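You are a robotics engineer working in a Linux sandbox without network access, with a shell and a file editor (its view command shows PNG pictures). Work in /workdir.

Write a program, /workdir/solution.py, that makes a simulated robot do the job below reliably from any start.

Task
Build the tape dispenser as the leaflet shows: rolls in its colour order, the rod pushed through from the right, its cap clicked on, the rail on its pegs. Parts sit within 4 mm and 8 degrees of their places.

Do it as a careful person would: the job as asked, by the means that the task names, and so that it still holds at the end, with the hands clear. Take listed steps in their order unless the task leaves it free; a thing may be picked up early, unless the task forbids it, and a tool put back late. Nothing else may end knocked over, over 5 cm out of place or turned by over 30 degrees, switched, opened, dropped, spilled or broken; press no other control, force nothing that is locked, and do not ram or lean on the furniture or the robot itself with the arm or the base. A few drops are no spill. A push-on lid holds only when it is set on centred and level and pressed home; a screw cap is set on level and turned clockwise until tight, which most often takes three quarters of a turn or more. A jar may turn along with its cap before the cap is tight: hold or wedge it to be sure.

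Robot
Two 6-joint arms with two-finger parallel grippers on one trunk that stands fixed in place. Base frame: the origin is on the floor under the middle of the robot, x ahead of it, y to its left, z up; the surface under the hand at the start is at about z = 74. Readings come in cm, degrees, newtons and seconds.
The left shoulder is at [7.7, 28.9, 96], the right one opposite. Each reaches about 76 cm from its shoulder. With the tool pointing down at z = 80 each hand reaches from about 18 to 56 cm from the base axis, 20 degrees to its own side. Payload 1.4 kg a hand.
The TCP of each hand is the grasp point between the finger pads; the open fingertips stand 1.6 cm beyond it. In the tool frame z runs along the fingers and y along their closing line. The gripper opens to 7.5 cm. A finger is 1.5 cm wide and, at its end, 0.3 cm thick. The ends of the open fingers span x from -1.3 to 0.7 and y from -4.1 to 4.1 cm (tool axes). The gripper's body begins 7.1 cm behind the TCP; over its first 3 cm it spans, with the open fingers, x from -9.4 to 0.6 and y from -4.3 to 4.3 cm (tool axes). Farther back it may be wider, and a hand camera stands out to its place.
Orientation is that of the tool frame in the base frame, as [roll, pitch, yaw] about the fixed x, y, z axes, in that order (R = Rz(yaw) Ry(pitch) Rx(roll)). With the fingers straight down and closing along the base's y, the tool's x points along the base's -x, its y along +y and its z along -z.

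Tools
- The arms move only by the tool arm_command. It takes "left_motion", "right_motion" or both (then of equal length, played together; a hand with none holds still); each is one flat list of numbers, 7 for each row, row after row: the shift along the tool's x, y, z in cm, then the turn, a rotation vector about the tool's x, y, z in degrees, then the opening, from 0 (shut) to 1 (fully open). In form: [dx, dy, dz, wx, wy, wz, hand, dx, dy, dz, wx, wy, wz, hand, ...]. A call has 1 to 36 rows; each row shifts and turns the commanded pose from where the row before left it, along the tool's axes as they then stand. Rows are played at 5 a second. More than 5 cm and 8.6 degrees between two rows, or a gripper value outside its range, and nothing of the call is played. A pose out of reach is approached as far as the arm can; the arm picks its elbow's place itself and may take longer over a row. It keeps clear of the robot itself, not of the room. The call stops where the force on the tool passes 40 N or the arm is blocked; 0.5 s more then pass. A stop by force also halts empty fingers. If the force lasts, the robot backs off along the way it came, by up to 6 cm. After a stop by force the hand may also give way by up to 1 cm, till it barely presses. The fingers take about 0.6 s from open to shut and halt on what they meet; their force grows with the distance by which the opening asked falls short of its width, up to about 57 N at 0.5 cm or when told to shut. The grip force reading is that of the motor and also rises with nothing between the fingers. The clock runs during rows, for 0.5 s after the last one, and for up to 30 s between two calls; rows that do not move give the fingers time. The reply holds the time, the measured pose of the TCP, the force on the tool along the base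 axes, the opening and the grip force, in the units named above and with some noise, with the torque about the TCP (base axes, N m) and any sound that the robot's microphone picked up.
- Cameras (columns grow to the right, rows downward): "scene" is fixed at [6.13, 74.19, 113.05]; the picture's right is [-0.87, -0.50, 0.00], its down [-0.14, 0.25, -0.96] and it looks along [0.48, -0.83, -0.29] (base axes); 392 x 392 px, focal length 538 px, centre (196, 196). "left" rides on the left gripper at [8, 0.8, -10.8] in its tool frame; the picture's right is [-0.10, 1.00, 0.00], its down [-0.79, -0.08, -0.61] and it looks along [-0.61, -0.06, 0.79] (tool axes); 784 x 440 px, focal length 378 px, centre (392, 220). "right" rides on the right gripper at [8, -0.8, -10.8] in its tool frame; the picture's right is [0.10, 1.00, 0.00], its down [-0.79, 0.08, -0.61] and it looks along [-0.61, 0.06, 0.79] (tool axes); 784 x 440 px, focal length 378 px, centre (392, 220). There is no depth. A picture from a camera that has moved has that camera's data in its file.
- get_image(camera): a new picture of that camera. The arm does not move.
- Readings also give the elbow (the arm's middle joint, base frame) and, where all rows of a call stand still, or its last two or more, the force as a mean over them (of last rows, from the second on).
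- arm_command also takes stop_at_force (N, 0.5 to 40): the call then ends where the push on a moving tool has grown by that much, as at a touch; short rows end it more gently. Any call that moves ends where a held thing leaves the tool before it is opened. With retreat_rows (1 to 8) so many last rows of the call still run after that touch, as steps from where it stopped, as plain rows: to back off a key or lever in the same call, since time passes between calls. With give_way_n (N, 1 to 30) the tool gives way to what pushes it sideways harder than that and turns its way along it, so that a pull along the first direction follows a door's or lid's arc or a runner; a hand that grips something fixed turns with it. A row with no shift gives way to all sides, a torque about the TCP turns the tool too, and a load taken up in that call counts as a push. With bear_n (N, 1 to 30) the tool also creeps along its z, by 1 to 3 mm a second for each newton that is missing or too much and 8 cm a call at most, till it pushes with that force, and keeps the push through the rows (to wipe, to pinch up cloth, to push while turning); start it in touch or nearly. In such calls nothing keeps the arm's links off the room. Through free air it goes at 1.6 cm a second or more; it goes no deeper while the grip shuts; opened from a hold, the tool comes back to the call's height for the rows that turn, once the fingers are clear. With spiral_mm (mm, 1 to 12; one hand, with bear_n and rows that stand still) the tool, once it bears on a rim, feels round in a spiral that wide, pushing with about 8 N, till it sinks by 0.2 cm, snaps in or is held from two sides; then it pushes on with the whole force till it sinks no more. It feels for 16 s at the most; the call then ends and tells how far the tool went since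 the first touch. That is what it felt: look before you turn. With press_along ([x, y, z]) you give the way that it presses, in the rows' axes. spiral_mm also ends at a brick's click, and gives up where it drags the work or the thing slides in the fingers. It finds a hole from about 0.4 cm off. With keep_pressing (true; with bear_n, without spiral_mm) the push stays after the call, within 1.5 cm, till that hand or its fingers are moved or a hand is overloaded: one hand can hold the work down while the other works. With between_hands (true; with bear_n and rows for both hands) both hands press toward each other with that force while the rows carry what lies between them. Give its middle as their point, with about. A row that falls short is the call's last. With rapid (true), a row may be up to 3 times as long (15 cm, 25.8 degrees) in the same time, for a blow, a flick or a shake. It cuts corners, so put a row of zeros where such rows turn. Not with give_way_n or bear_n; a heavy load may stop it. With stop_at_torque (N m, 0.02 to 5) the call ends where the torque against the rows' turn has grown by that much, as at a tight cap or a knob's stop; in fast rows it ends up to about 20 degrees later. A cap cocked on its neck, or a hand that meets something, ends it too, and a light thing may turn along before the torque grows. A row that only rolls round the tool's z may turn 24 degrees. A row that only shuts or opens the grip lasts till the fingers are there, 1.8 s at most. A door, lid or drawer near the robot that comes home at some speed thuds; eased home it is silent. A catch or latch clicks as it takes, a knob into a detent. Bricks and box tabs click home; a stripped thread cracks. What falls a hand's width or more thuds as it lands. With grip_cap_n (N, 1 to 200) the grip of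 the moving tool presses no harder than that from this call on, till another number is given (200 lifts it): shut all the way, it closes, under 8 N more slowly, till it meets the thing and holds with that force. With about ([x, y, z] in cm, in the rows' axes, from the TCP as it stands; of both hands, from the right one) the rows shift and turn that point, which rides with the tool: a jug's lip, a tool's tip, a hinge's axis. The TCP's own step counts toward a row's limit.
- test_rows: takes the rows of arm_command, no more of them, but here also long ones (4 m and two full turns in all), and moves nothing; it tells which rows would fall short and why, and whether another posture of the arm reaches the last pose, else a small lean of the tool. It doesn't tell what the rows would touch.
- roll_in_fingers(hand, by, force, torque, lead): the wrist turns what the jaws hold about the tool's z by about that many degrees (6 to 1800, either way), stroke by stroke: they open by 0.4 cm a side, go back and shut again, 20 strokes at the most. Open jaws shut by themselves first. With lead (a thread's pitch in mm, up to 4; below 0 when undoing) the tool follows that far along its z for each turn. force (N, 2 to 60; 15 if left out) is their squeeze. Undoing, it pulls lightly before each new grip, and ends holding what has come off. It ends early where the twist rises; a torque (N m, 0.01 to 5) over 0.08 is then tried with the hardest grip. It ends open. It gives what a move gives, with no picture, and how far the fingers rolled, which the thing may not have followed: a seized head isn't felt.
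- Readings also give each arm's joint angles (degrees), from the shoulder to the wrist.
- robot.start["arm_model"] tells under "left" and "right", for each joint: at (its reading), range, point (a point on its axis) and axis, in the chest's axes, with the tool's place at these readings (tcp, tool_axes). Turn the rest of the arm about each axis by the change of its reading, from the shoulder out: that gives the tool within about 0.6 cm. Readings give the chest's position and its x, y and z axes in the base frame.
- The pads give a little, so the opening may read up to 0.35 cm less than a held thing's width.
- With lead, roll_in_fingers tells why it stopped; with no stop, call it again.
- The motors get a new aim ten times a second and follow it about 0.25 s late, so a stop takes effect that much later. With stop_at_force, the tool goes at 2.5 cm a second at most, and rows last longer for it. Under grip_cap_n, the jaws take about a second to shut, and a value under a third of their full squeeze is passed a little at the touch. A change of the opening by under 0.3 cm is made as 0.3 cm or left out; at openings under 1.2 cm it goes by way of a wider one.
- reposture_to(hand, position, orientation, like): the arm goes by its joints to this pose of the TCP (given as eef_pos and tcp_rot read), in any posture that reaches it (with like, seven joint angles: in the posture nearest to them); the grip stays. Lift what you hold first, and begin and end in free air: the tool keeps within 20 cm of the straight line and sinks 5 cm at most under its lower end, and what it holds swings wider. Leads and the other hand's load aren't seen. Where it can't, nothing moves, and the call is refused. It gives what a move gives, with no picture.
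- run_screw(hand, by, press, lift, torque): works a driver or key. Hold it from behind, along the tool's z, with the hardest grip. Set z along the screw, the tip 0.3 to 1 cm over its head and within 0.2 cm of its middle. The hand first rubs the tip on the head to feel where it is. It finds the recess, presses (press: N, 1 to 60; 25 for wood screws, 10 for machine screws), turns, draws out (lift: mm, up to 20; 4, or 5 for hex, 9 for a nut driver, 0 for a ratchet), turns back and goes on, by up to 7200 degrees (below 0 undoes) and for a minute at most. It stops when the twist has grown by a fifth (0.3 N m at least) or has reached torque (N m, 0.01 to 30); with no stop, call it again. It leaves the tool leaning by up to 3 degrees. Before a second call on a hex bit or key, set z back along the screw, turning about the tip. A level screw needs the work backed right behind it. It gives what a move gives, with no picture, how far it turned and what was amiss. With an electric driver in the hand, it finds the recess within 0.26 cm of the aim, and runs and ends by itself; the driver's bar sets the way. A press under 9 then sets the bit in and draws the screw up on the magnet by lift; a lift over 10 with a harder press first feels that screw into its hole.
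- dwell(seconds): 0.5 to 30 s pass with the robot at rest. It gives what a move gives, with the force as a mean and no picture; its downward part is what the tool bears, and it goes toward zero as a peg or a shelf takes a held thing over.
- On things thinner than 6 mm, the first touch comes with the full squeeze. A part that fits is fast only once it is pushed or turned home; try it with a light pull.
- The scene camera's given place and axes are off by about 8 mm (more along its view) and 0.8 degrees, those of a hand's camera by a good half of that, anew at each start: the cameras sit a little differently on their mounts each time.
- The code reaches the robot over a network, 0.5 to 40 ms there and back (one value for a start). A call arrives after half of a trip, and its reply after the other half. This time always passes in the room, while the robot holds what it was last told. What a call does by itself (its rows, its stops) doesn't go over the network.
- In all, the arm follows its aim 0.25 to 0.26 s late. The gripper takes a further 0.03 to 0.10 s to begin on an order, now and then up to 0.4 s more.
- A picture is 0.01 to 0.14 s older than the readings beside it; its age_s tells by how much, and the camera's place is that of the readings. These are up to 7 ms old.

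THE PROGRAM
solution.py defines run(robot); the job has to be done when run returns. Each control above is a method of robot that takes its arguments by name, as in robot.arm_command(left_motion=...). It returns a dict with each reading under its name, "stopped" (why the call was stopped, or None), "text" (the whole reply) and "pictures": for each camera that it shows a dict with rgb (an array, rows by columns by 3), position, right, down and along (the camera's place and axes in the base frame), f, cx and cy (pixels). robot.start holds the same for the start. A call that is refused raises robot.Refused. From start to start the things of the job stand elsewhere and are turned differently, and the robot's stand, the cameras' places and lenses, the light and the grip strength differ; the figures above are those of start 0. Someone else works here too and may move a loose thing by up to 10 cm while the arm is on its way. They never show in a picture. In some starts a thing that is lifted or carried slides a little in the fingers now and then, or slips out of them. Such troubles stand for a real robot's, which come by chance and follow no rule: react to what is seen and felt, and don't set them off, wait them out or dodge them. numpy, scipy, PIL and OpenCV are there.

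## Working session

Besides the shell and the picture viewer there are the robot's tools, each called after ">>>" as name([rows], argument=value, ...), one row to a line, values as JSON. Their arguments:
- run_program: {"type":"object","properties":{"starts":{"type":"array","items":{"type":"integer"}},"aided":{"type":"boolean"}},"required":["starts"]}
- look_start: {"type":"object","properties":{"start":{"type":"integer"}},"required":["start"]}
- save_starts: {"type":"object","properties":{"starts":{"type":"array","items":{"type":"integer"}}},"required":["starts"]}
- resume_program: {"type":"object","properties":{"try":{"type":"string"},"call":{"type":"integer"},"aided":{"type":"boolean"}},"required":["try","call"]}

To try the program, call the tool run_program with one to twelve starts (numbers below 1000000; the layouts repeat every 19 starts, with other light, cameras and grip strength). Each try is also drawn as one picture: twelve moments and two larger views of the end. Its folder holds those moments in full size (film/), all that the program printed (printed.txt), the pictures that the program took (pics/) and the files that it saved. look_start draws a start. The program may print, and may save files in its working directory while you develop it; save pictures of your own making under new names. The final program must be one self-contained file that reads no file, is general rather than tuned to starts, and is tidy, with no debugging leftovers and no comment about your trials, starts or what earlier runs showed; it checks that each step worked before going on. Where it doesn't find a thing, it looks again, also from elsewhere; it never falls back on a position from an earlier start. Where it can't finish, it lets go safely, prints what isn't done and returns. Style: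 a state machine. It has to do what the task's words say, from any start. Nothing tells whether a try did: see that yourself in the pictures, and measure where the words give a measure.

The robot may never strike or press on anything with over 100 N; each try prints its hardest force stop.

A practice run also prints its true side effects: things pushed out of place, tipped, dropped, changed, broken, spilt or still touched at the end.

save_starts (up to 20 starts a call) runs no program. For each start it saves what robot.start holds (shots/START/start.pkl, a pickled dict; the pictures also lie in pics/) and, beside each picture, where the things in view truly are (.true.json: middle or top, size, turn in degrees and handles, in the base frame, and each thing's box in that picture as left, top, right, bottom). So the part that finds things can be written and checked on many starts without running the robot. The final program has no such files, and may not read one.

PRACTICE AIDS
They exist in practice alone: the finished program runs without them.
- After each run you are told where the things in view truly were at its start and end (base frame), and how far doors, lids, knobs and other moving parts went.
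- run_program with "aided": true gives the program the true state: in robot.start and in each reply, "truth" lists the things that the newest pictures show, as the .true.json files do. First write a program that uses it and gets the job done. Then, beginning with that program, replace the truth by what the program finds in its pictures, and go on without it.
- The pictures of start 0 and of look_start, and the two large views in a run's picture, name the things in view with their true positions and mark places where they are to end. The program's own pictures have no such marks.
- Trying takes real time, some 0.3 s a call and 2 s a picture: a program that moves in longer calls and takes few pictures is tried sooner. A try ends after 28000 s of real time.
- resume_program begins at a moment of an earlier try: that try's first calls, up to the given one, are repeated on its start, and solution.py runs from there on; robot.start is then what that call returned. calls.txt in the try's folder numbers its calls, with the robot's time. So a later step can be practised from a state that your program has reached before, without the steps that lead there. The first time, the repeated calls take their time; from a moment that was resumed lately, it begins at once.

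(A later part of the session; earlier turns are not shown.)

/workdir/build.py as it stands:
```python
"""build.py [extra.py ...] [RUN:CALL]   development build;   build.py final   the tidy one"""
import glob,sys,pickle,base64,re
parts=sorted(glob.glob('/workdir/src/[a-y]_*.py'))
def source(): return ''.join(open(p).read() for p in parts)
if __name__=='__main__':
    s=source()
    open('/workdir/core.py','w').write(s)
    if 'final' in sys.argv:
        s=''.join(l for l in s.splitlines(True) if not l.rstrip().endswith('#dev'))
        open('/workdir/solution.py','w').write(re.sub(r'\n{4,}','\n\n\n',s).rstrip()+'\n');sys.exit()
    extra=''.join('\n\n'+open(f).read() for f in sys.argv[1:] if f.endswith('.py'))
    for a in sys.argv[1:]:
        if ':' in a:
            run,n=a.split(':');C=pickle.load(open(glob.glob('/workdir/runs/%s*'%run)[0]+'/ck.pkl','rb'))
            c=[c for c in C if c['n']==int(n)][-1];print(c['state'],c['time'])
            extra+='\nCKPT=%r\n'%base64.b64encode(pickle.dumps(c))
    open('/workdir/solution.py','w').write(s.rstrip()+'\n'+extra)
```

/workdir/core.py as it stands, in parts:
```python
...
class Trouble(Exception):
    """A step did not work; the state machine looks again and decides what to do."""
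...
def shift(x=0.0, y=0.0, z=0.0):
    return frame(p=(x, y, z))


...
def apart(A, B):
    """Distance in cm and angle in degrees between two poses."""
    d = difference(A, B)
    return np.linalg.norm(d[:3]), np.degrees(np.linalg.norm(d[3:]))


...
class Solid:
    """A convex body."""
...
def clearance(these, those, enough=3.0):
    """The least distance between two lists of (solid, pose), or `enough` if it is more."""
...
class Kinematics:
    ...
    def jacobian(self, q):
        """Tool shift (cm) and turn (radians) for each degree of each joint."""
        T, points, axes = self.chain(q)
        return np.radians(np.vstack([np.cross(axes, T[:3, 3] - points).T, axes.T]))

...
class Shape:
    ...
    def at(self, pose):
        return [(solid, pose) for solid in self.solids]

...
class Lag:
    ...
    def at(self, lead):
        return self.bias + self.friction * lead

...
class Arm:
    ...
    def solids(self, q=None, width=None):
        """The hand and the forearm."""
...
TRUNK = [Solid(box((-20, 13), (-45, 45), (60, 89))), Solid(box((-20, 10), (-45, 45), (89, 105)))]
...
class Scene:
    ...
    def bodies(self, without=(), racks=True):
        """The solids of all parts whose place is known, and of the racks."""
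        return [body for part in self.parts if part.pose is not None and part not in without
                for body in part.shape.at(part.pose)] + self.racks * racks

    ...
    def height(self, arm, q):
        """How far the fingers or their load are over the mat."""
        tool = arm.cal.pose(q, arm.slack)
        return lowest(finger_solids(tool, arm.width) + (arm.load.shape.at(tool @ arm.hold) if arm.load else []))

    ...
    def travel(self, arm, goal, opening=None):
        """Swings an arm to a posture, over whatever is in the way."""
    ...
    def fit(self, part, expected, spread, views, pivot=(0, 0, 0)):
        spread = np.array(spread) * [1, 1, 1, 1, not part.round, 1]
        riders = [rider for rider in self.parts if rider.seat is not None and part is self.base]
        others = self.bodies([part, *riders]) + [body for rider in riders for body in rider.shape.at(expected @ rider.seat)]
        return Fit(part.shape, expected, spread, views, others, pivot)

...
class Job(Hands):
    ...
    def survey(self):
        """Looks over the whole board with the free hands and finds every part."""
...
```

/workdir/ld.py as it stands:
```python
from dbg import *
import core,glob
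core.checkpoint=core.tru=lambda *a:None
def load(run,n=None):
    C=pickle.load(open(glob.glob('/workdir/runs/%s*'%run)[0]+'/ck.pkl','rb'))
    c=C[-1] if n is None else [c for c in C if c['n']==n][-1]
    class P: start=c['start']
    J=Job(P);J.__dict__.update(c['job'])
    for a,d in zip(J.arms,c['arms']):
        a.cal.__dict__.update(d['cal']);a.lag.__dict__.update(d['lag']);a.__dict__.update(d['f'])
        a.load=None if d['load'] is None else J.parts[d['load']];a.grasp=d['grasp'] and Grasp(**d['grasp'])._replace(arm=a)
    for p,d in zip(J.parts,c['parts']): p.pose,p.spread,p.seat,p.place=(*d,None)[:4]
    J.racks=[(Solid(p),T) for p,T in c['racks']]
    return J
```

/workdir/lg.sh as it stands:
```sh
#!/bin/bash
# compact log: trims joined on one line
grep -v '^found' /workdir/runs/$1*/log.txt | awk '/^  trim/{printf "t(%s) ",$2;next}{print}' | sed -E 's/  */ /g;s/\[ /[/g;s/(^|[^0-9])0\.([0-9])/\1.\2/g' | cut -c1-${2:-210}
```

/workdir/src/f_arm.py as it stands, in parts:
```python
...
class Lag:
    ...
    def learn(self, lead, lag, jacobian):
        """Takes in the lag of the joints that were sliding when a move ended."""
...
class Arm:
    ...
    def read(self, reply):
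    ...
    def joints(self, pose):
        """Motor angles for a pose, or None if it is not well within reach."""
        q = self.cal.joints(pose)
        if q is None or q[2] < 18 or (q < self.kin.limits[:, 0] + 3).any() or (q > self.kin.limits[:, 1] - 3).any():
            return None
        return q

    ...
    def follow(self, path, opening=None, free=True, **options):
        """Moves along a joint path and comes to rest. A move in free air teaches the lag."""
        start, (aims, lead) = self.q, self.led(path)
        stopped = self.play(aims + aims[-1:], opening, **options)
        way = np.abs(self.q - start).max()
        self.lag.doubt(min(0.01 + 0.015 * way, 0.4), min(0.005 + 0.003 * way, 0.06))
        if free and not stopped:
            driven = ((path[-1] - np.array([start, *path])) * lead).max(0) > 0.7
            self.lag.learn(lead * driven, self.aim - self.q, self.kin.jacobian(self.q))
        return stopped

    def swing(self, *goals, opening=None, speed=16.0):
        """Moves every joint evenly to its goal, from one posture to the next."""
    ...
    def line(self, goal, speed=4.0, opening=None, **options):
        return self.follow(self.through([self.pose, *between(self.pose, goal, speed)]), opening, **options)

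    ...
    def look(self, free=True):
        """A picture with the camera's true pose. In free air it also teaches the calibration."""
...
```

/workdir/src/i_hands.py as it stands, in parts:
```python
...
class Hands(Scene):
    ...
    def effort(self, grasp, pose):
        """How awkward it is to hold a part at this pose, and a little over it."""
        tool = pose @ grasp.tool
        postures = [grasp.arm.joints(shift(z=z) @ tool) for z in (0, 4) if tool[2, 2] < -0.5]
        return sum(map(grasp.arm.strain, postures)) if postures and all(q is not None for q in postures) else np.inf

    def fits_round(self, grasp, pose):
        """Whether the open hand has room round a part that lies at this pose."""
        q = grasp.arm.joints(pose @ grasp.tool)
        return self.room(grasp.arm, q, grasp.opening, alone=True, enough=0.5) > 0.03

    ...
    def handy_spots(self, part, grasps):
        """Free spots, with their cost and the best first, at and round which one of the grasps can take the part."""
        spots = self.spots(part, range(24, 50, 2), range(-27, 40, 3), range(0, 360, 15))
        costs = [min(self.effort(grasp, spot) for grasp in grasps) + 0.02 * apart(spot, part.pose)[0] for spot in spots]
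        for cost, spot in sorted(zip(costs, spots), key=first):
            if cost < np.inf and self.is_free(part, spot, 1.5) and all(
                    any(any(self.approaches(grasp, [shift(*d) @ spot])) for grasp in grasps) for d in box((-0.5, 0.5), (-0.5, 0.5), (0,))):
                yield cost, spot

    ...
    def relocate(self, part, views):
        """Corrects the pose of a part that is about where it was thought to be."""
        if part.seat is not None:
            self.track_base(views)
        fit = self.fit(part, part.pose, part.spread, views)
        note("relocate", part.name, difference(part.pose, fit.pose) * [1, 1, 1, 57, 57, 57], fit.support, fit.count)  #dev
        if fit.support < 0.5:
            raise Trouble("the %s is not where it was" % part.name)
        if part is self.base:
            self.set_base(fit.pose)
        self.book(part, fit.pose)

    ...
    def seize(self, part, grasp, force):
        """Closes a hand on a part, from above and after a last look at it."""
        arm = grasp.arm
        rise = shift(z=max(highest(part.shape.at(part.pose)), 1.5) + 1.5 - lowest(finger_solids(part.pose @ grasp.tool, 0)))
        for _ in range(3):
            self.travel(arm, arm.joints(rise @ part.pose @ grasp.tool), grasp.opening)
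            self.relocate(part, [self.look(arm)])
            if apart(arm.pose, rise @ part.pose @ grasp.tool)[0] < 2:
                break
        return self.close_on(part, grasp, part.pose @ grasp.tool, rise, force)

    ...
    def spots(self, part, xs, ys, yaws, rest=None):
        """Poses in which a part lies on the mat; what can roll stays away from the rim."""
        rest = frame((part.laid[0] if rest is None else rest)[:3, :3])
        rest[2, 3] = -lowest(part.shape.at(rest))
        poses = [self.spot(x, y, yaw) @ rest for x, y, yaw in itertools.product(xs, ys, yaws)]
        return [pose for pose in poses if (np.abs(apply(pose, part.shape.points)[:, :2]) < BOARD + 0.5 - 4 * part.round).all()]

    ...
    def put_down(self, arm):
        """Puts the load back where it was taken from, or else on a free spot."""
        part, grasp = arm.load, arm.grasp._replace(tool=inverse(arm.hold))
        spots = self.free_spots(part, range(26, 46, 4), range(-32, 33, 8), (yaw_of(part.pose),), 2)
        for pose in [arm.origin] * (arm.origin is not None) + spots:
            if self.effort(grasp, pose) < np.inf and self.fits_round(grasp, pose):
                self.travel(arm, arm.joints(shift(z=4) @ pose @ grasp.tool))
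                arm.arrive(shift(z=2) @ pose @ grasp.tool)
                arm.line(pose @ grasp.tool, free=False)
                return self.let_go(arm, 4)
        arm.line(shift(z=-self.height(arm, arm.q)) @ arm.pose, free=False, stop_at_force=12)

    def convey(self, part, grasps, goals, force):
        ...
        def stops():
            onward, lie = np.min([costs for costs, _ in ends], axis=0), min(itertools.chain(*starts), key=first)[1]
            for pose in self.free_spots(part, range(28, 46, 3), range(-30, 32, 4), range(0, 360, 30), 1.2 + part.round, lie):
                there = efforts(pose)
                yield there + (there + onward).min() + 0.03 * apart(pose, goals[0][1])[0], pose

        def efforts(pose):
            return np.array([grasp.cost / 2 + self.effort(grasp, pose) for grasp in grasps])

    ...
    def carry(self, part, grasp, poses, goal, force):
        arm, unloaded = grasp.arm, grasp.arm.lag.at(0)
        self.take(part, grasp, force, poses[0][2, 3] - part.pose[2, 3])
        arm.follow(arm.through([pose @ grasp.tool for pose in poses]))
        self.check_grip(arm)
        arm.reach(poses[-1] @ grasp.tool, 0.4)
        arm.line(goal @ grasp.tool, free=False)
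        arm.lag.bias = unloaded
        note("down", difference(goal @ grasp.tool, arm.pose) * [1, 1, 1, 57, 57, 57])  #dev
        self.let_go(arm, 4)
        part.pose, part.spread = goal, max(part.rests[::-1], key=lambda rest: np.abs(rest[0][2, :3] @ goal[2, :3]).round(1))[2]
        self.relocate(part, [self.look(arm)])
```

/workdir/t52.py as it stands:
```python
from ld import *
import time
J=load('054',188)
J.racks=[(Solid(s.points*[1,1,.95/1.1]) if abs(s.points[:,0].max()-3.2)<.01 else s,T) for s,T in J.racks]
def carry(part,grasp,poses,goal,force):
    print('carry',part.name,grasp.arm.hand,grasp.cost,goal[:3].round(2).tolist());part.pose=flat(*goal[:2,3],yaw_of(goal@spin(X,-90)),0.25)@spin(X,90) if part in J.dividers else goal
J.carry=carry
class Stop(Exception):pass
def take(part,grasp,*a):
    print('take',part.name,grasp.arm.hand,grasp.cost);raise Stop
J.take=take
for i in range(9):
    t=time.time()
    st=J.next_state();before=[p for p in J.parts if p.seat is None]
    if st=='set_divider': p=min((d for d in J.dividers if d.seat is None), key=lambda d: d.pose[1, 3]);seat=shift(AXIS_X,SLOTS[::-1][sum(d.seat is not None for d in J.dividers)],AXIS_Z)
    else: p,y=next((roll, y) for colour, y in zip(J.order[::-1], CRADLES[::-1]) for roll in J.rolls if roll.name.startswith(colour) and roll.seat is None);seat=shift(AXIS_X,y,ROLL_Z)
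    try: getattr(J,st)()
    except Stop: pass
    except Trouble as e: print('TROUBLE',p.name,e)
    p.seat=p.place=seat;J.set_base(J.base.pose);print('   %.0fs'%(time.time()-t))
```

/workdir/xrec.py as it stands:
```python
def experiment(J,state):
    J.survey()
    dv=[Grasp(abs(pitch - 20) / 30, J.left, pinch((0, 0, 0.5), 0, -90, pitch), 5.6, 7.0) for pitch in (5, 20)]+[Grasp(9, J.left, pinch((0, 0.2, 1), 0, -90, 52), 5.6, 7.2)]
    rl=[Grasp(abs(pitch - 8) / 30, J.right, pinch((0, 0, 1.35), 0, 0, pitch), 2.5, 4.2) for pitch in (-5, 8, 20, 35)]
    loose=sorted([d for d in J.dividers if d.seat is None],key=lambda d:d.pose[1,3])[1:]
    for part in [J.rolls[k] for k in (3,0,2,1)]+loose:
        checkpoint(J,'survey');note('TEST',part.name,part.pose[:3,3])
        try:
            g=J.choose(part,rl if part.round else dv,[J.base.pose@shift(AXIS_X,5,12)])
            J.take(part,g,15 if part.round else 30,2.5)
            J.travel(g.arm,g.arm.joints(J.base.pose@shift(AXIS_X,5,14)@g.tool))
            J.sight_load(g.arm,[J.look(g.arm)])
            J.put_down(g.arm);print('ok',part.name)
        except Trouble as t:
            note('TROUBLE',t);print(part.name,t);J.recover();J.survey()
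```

View /workdir/v/a.png

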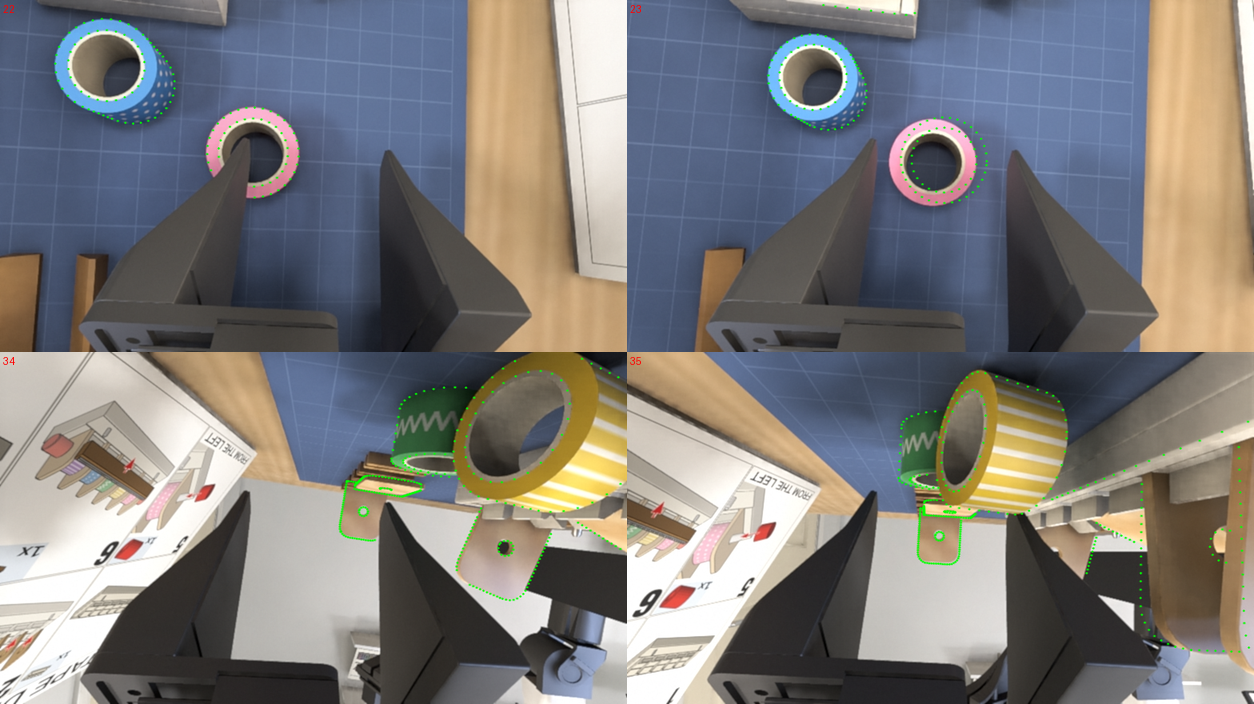

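```bash
cd /workdir && python3 - <<'E'
from ld import *
for run in ('049_start36','050_start43','050_start51','050_start52','053','055'):
    T=pickle.load(open(glob.glob('/workdir/runs/%s*'%run)[0]+'/trace.pkl','rb'))
    for h in('left','right'):
        B=np.array([t['bias'][:,0] for t in T if t['hand']==h and not t['load']])
        print(run,h,'mean',B.mean(0),'max',np.abs(B).max(0))
T=pickle.load(open(glob.glob('/workdir/runs/055*')[0]+'/trace.pkl','rb'))
for t in T:
    if 'short' in t['text']: print(t['text'][-600:])
T=pickle.load(open(glob.glob('/workdir/runs/053*')[0]+'/trace.pkl','rb'))
print([(t['time'],round(np.abs(t['bias'][:,0]).max(),1)) for t in T if t['hand']=='right'])
E
```

```text
049_start36 left mean [-0.13 -0.07 -0.39  0.31  0.   -0.02] max [0.27 0.69 1.21 1.   0.34 0.35]
049_start36 right mean [ 0.04  0.06 -0.21 -0.05  0.02  0.03] max [0.37 1.1  0.61 0.43 0.45 0.54]
050_start43 left mean [-0.09 -0.11 -0.06  0.02 -0.09 -0.17] max [0.33 0.85 0.88 0.66 0.4  0.59]
050_start43 right mean [ 0.21 -0.23  0.44 -0.5   0.09  0.39] max [0.77 0.9  1.49 1.61 0.49 0.94]
050_start51 left mean [ 0.09  0.1  -0.27  0.04  0.1   0.03] max [0.39 0.71 0.95 0.55 0.4  0.22]
050_start51 right mean [ 0.02 -0.03 -0.14 -0.04  0.04  0.12] max [0.25 0.71 0.57 0.33 0.53 0.5 ]
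050_start52 left mean [ 0.07 -0.19 -0.12  0.09 -0.03  0.04] max [0.28 0.8  0.62 0.51 0.3  0.45]
050_start52 right mean [-0.14  0.07 -0.42  0.21 -0.08 -0.06] max [0.62 0.7  0.79 1.09 0.45 0.56]
053 left mean [ 0.02  0.55 -1.96  1.39 -0.29 -0.62] max [0.81 1.91 4.73 2.49 0.5  1.06]
053 right mean [-3.   -2.16 -1.73  2.7   1.58 -1.81] max [8.6  5.34 6.97 5.48 4.   5.71]
055 left mean [ 0.37  1.66 -4.02  2.08 -0.26 -0.39] max [1.1  2.27 5.66 3.   0.58 1.5 ]
055 right mean [-7.37 -4.94 -2.91  5.93  1.84 -5.35] max [ 8.89  7.53  6.38 10.75  3.43  7.84]
121.59]
left hand out of reach, approached as far as the arm can: row 14 (row 14: the arm would meet the other arm; short by 0.9 cm and 3.0 degrees)
right_eef_pos: [31.57, 6.67, 84.09]
right_tcp_rot: [177.9, 8.2, 177.7]
right_wrist_force: [-2.2, -5.1, -0.4]
right_ft_torque: [0.04, 0.0, 0.06]
right_gripper_width: 2.48
right_grip_force: 17.0
right_joint angles: [52.6, 43.4, 0.0, 75.6, 54.5, 95.5, 54.5]
right_elbow: [18.21, -14.0, 115.2]
left joints allow a turn about the tool's z of: [20.0, -10.0]
chest position: [0.03, 0.01, 95.99]
chest axes: [[1.0, 0.0, 0.0], [0.0, 1.0, 0.0], [0.0, 0.0, 1.0]]
[(264.1, np.float64(0.3)), (266.6, np.float64(0.4)), (268.1, np.float64(0.4)), (270.0, np.float64(0.4)), (271.5, np.float64(0.4)), (274.6, np.float64(0.5)), (275.5, np.float64(0.5)), (278.5, np.float64(0.5)), (281.1, np.float64(1.0)), (282.7, np.float64(1.1)), (284.6, np.float64(1.1)), (286.1, np.float64(1.1)), (290.6, np.float64(1.0)), (291.5, np.float64(1.0)), (293.9, np.float64(1.0)), (296.5, np.float64(1.7)), (297.9, np.float64(1.8)), (299.8, np.float64(1.8)), (301.3, np.float64(1.8)), (306.5, np.float64(2.1)), (307.6, np.float64(2.1)), (315.4, np.float64(2.1)), (316.9, np.float64(2.9)), (319.4, np.float64(3.1)), (320.9, np.float64(3.0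)), (322.8, np.float64(3.0)), (324.3, np.float64(3.0)), (329.6, np.float64(3.4)), (330.5, np.float64(3.4)), (333.5, np.float64(3.4)), (336.1, np.float64(4.9)), (337.5, np.float64(5.1)), (339.4, np.float64(5.1)), (340.9, np.float64(5.1)), (346.6, np.float64(4.8)), (347.6, np.float64(4.8)), (351.8, np.float64(4.8)), (376.4, np.float64(8.2)), (381.7, np.float64(8.6)), (385.0, np.float64(8.3)), (389.5, np.float64(7.0)), (392.8, np.float64(6.0)), (417.8, np.float64(7.5)), (420.9, np.float64(6.6)), (423.6, np.float64(5.5)), (427.2, np.float64(6.5)), (430.9, np.float64(7.3))]
```

```bash
cd /workdir && python3 - <<'E'
p='src/f_arm.py';s=open(p).read()
s=s.replace('''            self.lag.learn(lead * driven, self.aim - self.q, self.kin.jacobian(self.q))
''','''            self.lag.learn(lead * driven, self.aim - self.q, self.kin.jacobian(self.q))
            if not self.load and np.abs(self.lag.bias).max() > 2.5:   # more than any sag: a stop has put the aim off
                self.aim, self.lag.bias = self.aim - self.lag.bias, np.zeros(6)
''')
open(p,'w').write(s)
p='src/i_hands.py';s=open(p).read()
s=s.replace("            if self.effort(grasp, pose) < np.inf and self.fits_round(grasp, pose):\n                self.travel(arm, arm.joints(shift(z=4)","            if self.effort(grasp, pose) < np.inf and (pose is arm.origin or self.fits_round(grasp, shift(z=0.2) @ pose)):\n                self.travel(arm, arm.joints(shift(z=4)")
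s=s.replace("        arm.line(shift(z=-self.height(arm, arm.q)) @ arm.pose, free=False, stop_at_force=12)","        arm.line(shift(z=-self.height(arm, arm.q)) @ arm.pose, free=False, stop_at_force=20)")
s=s.replace('''        self.relocate(part, [self.look(arm)])

''','''        self.relocate(part, [self.look(arm)])

''')
s=s.replace('''        if fit.support < 0.5:
            raise Trouble("the %s is not where it was" % part.name)
''','''        if fit.support < 0.5 and 0 < fit.count < 25:   # all but hidden
            return
        if fit.support < 0.5:
            raise Trouble("the %s is not where it was" % part.name)
''')
open(p,'w').write(s)
s=open('xrec.py').read()
s=s.replace("    J.survey()\n    dv","    J.racks=[(Solid(s.points*[1,1,.95/1.1]) if abs(s.points[:,0].max()-3.2)<.01 else s,T) for s,T in J.racks]\n    J.survey()\n    dv")
open('xrec.py','w').write(s)
E
python3 build.py xdev.py xrec.py 053_start52:165
```

```text
survey 347.6
```

>>> resume_program(try="053_start52", call=165)

```text
start 52: the program ran to its end; ended at 951 s after 238 calls; force stops 0; side effects: none; picture: runs/056_start52/film.png
truly, at the start (base frame, cm): dispenser base middle [43.4, -3.4, 76.8], turned 103.0 degrees; divider middle [40.6, 30.1, 78.5], turned -90.0 degrees; divider middle [40.6, 26.1, 78.5], turned -90.0 degrees; divider middle [40.6, 22.1, 78.5], turned -90.0 degrees; divider middle [40.6, 18.1, 78.5], turned -90.0 degrees; divider middle [40.6, 14.1, 78.5], turned -90.0 degrees; divider middle [40.6, 10.1, 78.5], turned -90.0 degrees; washi tape middle [27.1, -35.6, 77.2], turned -178.0 degrees; washi tape middle [27.1, -46.8, 77.2], turned -178.0 degrees; washi tape middle [27.1, -24.4, 77.2], turned -178.0 degrees; washi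 tape middle [27.1, -41.2, 77.2], turned -178.0 degrees; washi tape middle [27.1, -30.0, 77.2], turned -178.0 degrees; dispenser rod middle [45.1, -35.1, 76.2], turned -98.0 degrees; front rail middle [24.5, -2.9, 76.3], turned 66.0 degrees; end cap middle [27.6, 14.1, 76.2], turned -90.0 degrees; blue project board middle [32.6, -8.4, 75.1], turned -90.0 degrees
truly, at the end (base frame, cm): dispenser base middle [29.9, 0.2, 76.8], turned -94.0 degrees; divider middle [31.7, 8.3, 80.5], turned -94.0 degrees; divider middle [39.9, 29.8, 76.0], turned 145.0 degrees; divider middle [29.3, -0.8, 78.8], turned 176.0 degrees; divider middle [25.1, 26.5, 75.0], turned 152.0 degrees; divider middle [30.6, -5.0, 80.0], turned -94.0 degrees; divider middle [30.4, -8.0, 80.0], turned -94.0 degrees; washi tape middle [39.0, -15.8, 77.0], turned 90.0 degrees; washi tape middle [39.9, -4.6, 77.0], turned -110.0 degrees; washi tape middle [40.8, 5.0, 77.0], turned -179.0 degrees; washi tape middle [26.3, -14.8, 76.0], turned 69.0 degrees; washi tape middle [27.1, -29.5, 77.2], turned 0.0 degrees; dispenser rod middle [45.1, -35.1, 76.2], turned -122.0 degrees; front rail middle [21.0, 13.7, 76.3], turned 91.0 degrees; end cap middle [27.6, 14.1, 76.2], turned -90.0 degrees; blue project board middle [32.6, -8.4, 75.1], turned -90.0 degrees
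blue roll the fingers did not get round the blue roll
ok pink roll
ok green roll
ok yellow roll
ok divider
divider no hand can take the divider as it lies
ok divider
```

```bash
cd /workdir && ./lg.sh 056 150 | grep -vE "^look|^relocate (base|rod|cap|rail|purple)" | awk '/^TEST/{p=1} /^TROUBLE/{print;p=0} p' | grep -vE "^(hold|lifted|==)" | head -70
```

```text
TEST blue roll [-.98 -30.78 1.28]
convey blue roll right 7.07 1.50 4.40 [-6.17 -6.25 1.26] 101.63 7.68
relocate blue roll [-.01 -0. -0. -.08 .23 -0. ] .95 127
at grasp [-.1 -.03 .01 -.06 .11 -.16]
gripped 4.34 12.20 [-.27 .01 -.12 .27 .22 .01]
down [.11 .05 .02 -.13 .17 -.12]
relocate blue roll [.38 -.22 .05 .19 .54 0. ] .93 146
convey blue roll right 6.22 1.50 4.40 [-6.17 -6.25 1.26] -148.73 6.12
relocate blue roll [0. -.05 .03 -.54 -.07 0. ] .90 146
at grasp [-.11 .23 .22 .61 .37 .04]
gripped 4.34 9.40 [-.48 .35 .35 1.13 1.48 .6 ]
down [-.04 .04 .42 -.25 .11 -.18]
relocate blue roll [-.16 -.2 .09 -.43 -.04 0. ] .91 146
convey blue roll right 6.25 1.50 4.40 [-6.17 -6.25 1.26] 143.64 10.55
relocate blue roll [.04 .02 -.02 .02 -.2 -0. ] .93 146
STOP None time: 501.4
left_eef_pos: [26.36, 35.52, 96.0]
left_tcp_rot: [-178.3, -.1, 146.8]
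left_wrist_force: [.4, .9, -.1]
left_ft_torque: [.0, .03, .05]
left_gripper_width: .0
left_grip_force: 41.7
le
STOP None time: 502.1
left_eef_pos: [26.36, 35.52, 96.0]
left_tcp_rot: [-178.3, -.1, 146.8]
left_wrist_force: [-.8, -.7, -.1]
left_ft_torque: [-.02, .02, .01]
left_gripper_width: .0
left_grip_force: 41.
at grasp [-.03 -.21 3.15 -.23 .17 -.26]
STOP None time: 502.9
left_eef_pos: [26.36, 35.52, 96.0]
left_tcp_rot: [-178.3, -.1, 146.8]
left_wrist_force: [.6, .6, 1.0]
left_ft_torque: [-.01, .0, .04]
left_gripper_width: .0
left_grip_force: 41.7
le
TROUBLE the fingers did not get round the blue roll
TEST pink roll [4.24 -7.98 1.27]
convey pink roll right 8.90 .83 4.40 [5.79 -7.52 2.2 ] 90.00 3.47
relocate pink roll [-.03 -.04 .19 -1.34 -.92 .01] .95 121
at grasp [-.24 .02 .1 -.25 .34 .13]
gripped 4.34 12.60 [-.18 .03 .04 -.44 .04 .28]
down [.2 .09 .31 .1 -.8 .01]
relocate pink roll [.51 .16 .02 0. 0. -.33] .99 139
chose pink roll right .04 .04
relocate pink roll [.07 -.09 .12 0. 0. .25] 1.00 85
at grasp [-.03 -.03 .06 -.37 .33 .07]
gripped 2.48 15.00 [-.07 -.04 -.17 -.27 .34 .16]
TEST green roll [8.61 8.24 1.27]
convey green roll left 10.52 .67 4.40 [8.25 13.43 2.2 ] -.00 7.67
relocate green roll [.04 .07 .01 -.03 .02 0. ] .99 141
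at grasp [-.09 .01 -.05 .04 .15 .18]
gripped 4.34 13.00 [.02 -.03 -.3 -.07 -.2 .03]
down [.01 .05 .2 -.18 -.14 .21]
relocate green roll [-.01 .29 -0. 0. 0. .41] 1.00 94
chose green roll right .06 .05
relocate green roll [-.05 -0. .1 0. 0. -.09] 1.00 85
at grasp [-.21 .14 .27 .04 -.26 .29]
gripped 2.48 16.10 [-.39 -.05 -.17 -.35 .21 .24]
TEST yellow roll [7.28 4.08 2.22]
chose yellow roll right .04 .04
relocate yellow roll [-.03 -.09 .13 0. 0. .02] .96 89
at grasp [-.05 -.11 .06 .03 .16 -.22]
gripped 2.48 16.60 [-.17 -.19 -.21 -.03 .27 -.52]
TEST divider [-1. 16.63 5.74]
chose divider left .14 .00
relocate divider [-.04 -.03 -.06 .1 .32 .22] .91 154
```

```bash
cd /workdir && ./lg.sh 056 150 | grep -vE "^look|^relocate (base|rod|cap|rail|purple)" | awk '/^TEST div/{p=1} /^TROUBLE/{if(p)print;p=0} p' | grep -vE "^(hold|lifted|==)" | sed -n '6,34p'
```

```text
TEST divider [6.94 26.09 1.22]
convey divider left 4.45 .00 5.60 [-9.22 37.81 .25] 45.00 7.62
relocate divider [-.04 -.02 .11 -6.81 -1.71 .69] .77 160
at grasp [-.06 .08 -.15 .26 .1 .15]
gripped 5.58 15.00 [-.02 .09 -.15 .17 0. .17]
down [-.14 -.03 .05 .06 .58 -.25]
relocate divider [-.09 -.14 -.04 .98 1.59 -.49] .78 196
convey divider left 4.21 .00 5.60 [-7.29 34.78 .25] 45.00 6.61
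relocate divider [-.07 .07 .03 -.83 -1.28 .07] .76 196
at grasp [-.02 -.03 -.07 -.13 -.11 .16]
gripped 5.58 11.30 [-.1 .03 -.12 .09 .02 .1 ]
down [.17 -.02 -.09 -.13 -.1 .24]
relocate divider [.29 -.16 -.06 .97 1.36 .19] .78 196
convey divider left 4.38 .25 5.60 [-7.29 34.78 .25] 45.00 9.39
relocate divider [-.06 .06 .04 -.85 -1.25 .14] .77 196
at grasp [.01 -.07 .03 -.23 -.11 -.03]
gripped 5.55 16.60 [-.04 -.07 -.08 -.3 -.18 -.13]
STOP None time: 861.0
left_eef_pos: [24.78, 26.71, 77.13]
left_tcp_rot: [-177.9, 14.5, 134.0]
left_wrist_force: [.3, -.8, 1.8]
left_ft_torque: [.02, .07, .07]
left_gripper_width: 5.55
left_grip_force: 15.9
down [-.22 .01 .63 -.02 .35 .19]
relocate divider [-.28 .04 -.03 .22 -.01 .35] .77 196
TROUBLE no hand can take the divider as it lies
TEST divider [7.44 34.89 3.67]
chose divider left .03 .00
```

```bash
cd /workdir && python3 - <<'E'
from ld import *
T=pickle.load(open(glob.glob('/workdir/runs/056*')[0]+'/trace.pkl','rb'))
J=load('056')
for t in T:
    if 'short' in t['text']:
        a=J.left if t['hand']=='left' else J.right
        for p in J.parts: p.pose=None
        *hand,fa=a.solids(t['q'],5.6)
        print(t['time'],[l for l in t['text'].split('\n') if 'short' in l][0][:200],[l for l in t['text'].split('\n') if t['hand']+'_eef' in l or t['hand']+'_tcp' in l],t['q'].round(0),'trunk',[round(clearance([h],[(s,a.cal.robot) for s in TRUNK],9),1) for h in hand])
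E
grep -h "short by" runs/04[6-9]*/log.txt runs/05[0-2]*/log.txt | head -3;  grep -c "^STOP" runs/049*/log.txt runs/05[0-2]*/log.txt
```

```text
501.4 right hand out of reach, approached as far as the arm can: row 8 (row 8: the arm would meet the robot's body; short by 0.4 cm and 0.0 degrees) ['right_eef_pos: [25.77, -13.9, 81.03]', 'right_tcp_rot: [-177.9, 1.9, -61.1]'] [ 48.  10. 135.  32.  89. -71.] trunk [np.float64(7.7), np.float64(4.7), 9, 9, np.float64(2.5), np.float64(6.2), 9]
502.1 right hand out of reach, approached as far as the arm can: row 1 (row 1: the arm would meet the robot's body; short by 1.3 cm and 1.0 degrees) ['right_eef_pos: [25.76, -13.9, 81.02]', 'right_tcp_rot: [-177.9, 1.9, -61.1]'] [ 48.  10. 135.  32.  89. -71.] trunk [np.float64(7.7), np.float64(4.7), 9, 9, np.float64(2.5), np.float64(6.2), 9]
502.9 right hand out of reach, approached as far as the arm can: row 1 (row 1: the arm would meet the robot's body; short by 0.9 cm and 1.0 degrees) ['right_eef_pos: [25.76, -13.9, 81.02]', 'right_tcp_rot: [-177.9, 1.8, -61.1]'] [ 48.  10. 135.  32.  89. -71.] trunk [np.float64(7.7), np.float64(4.6), 9, 9, np.float64(2.5), np.float64(6.2), 9]
861.0 left hand out of reach, approached as far as the arm can: row 12 (row 12: the arm would meet the robot's body; short by 0.8 cm and 0.0 degrees) ['left_eef_pos: [24.78, 26.71, 77.13]', 'left_tcp_rot: [-177.9, 14.5, 134.0]'] [  9.   4. 155.  11.  80. -37.] trunk [9, 9, 9, np.float64(7.0), np.float64(6.2), 9, np.float64(1.4)]
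runs/049_start21/log.txt:2
runs/049_start24/log.txt:0
runs/049_start33/log.txt:0
runs/049_start36/log.txt:0
runs/050_start40/log.txt:1
runs/050_start43/log.txt:0
runs/050_start51/log.txt:0
runs/050_start52/log.txt:0
runs/051_start40/log.txt:0
runs/052_start40/log.txt:0
```

```bash
cd /workdir && python3 - <<'E'
p='src/i_hands.py';s=open(p).read()
s=s.replace("part.pose, part.spread = goal, max(part.rests[::-1], key=lambda rest: np.abs(rest[0][2, :3] @ goal[2, :3]).round(1))[2]",
"part.pose, part.spread = goal, min(part.rests[::-1], key=lambda rest: np.linalg.norm(np.abs(rest[0][2]) - np.abs(goal[2])))[2]")
s=s.replace("spots = self.spots(part, range(24, 50, 2), range(-27, 40, 3), range(0, 360, 15))","spots = self.spots(part, range(27, 50, 2), range(-27, 40, 3), range(0, 360, 15))")
s=s.replace('''range(28, 46, 3), range(-30, 32, 4), range(0, 360, 30), 1.2 + part.round, lie):
                there = efforts(pose)
                yield there + (there + onward).min() + 0.03 * apart(pose, goals[0][1])[0], pose''','''range(28 + 3 * part.round, 46, 3), range(-30, 32, 4), range(0, 360, 30), 1.2, lie):
                there, cramped = efforts(pose), part.round and 6 - clearance(part.shape.at(pose), self.bodies([part]), 6)
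                yield there + (there + onward).min() + 0.03 * apart(pose, goals[0][1])[0] + cramped, pose''')
open(p,'w').write(s)
E
python3 build.py xdev.py; python3 t52.py 2>&1 | tail -16; python3 - <<'E'
from ld import *
J=load('056')
for p in (J.base,J.rail,J.cap,J.rod,J.rolls[0],J.dividers[0]):
    goal=J.spots(p,(35,),(0,),(30,))[0]
    print(p.name,min(p.rests[::-1], key=lambda rest: np.linalg.norm(np.abs(rest[0][2]) - np.abs(goal[2])))[2])
E
```

```text
take divider left 0.0
   0s
take purple roll right 0.0
   0s
carry blue roll right 1.5 [[0.0, -0.0, 1.0, -3.18], [1.0, 0.0, -0.0, -6.31], [-0.0, 1.0, 0.0, 1.25]]
carry blue roll right 0.8333333333333334 [[0.71, -0.71, 0.0, 2.6], [0.71, 0.71, 0.0, -16.44], [0.0, 0.0, 1.0, 2.2]]
take blue roll right 0.0
   23s
carry green roll left 0.6666666666666666 [[0.97, -0.26, 0.0, -0.49], [0.26, 0.97, 0.0, 25.64], [0.0, 0.0, 1.0, 2.2]]
take green roll right 0.4
   12s
take yellow roll right 0.0
   0s
carry pink roll right 0.8333333333333334 [[0.26, -0.97, 0.0, 8.8], [0.97, 0.26, 0.0, -7.57], [0.0, 0.0, 1.0, 2.2]]
take pink roll right 0.0
   15s
base (0.7, 0.7, 0, 0, 0, 4)
rail (0.5, 0.7, 0, 0, 0, 3)
cap (0.4, 0.4, 0.1, 0, 0, 12)
rod (0.5, 0.7, 0.1, 1, 0, 3)
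pink roll (0.5, 0.4, 0.1, 0, 0, 9)
divider (0.4, 0.01, 0.4, 0.2, 8, 0.2)
```

```bash
cd /workdir && python3 build.py xdev.py; cp -r src src_bak2
```

```text
(no output)
```

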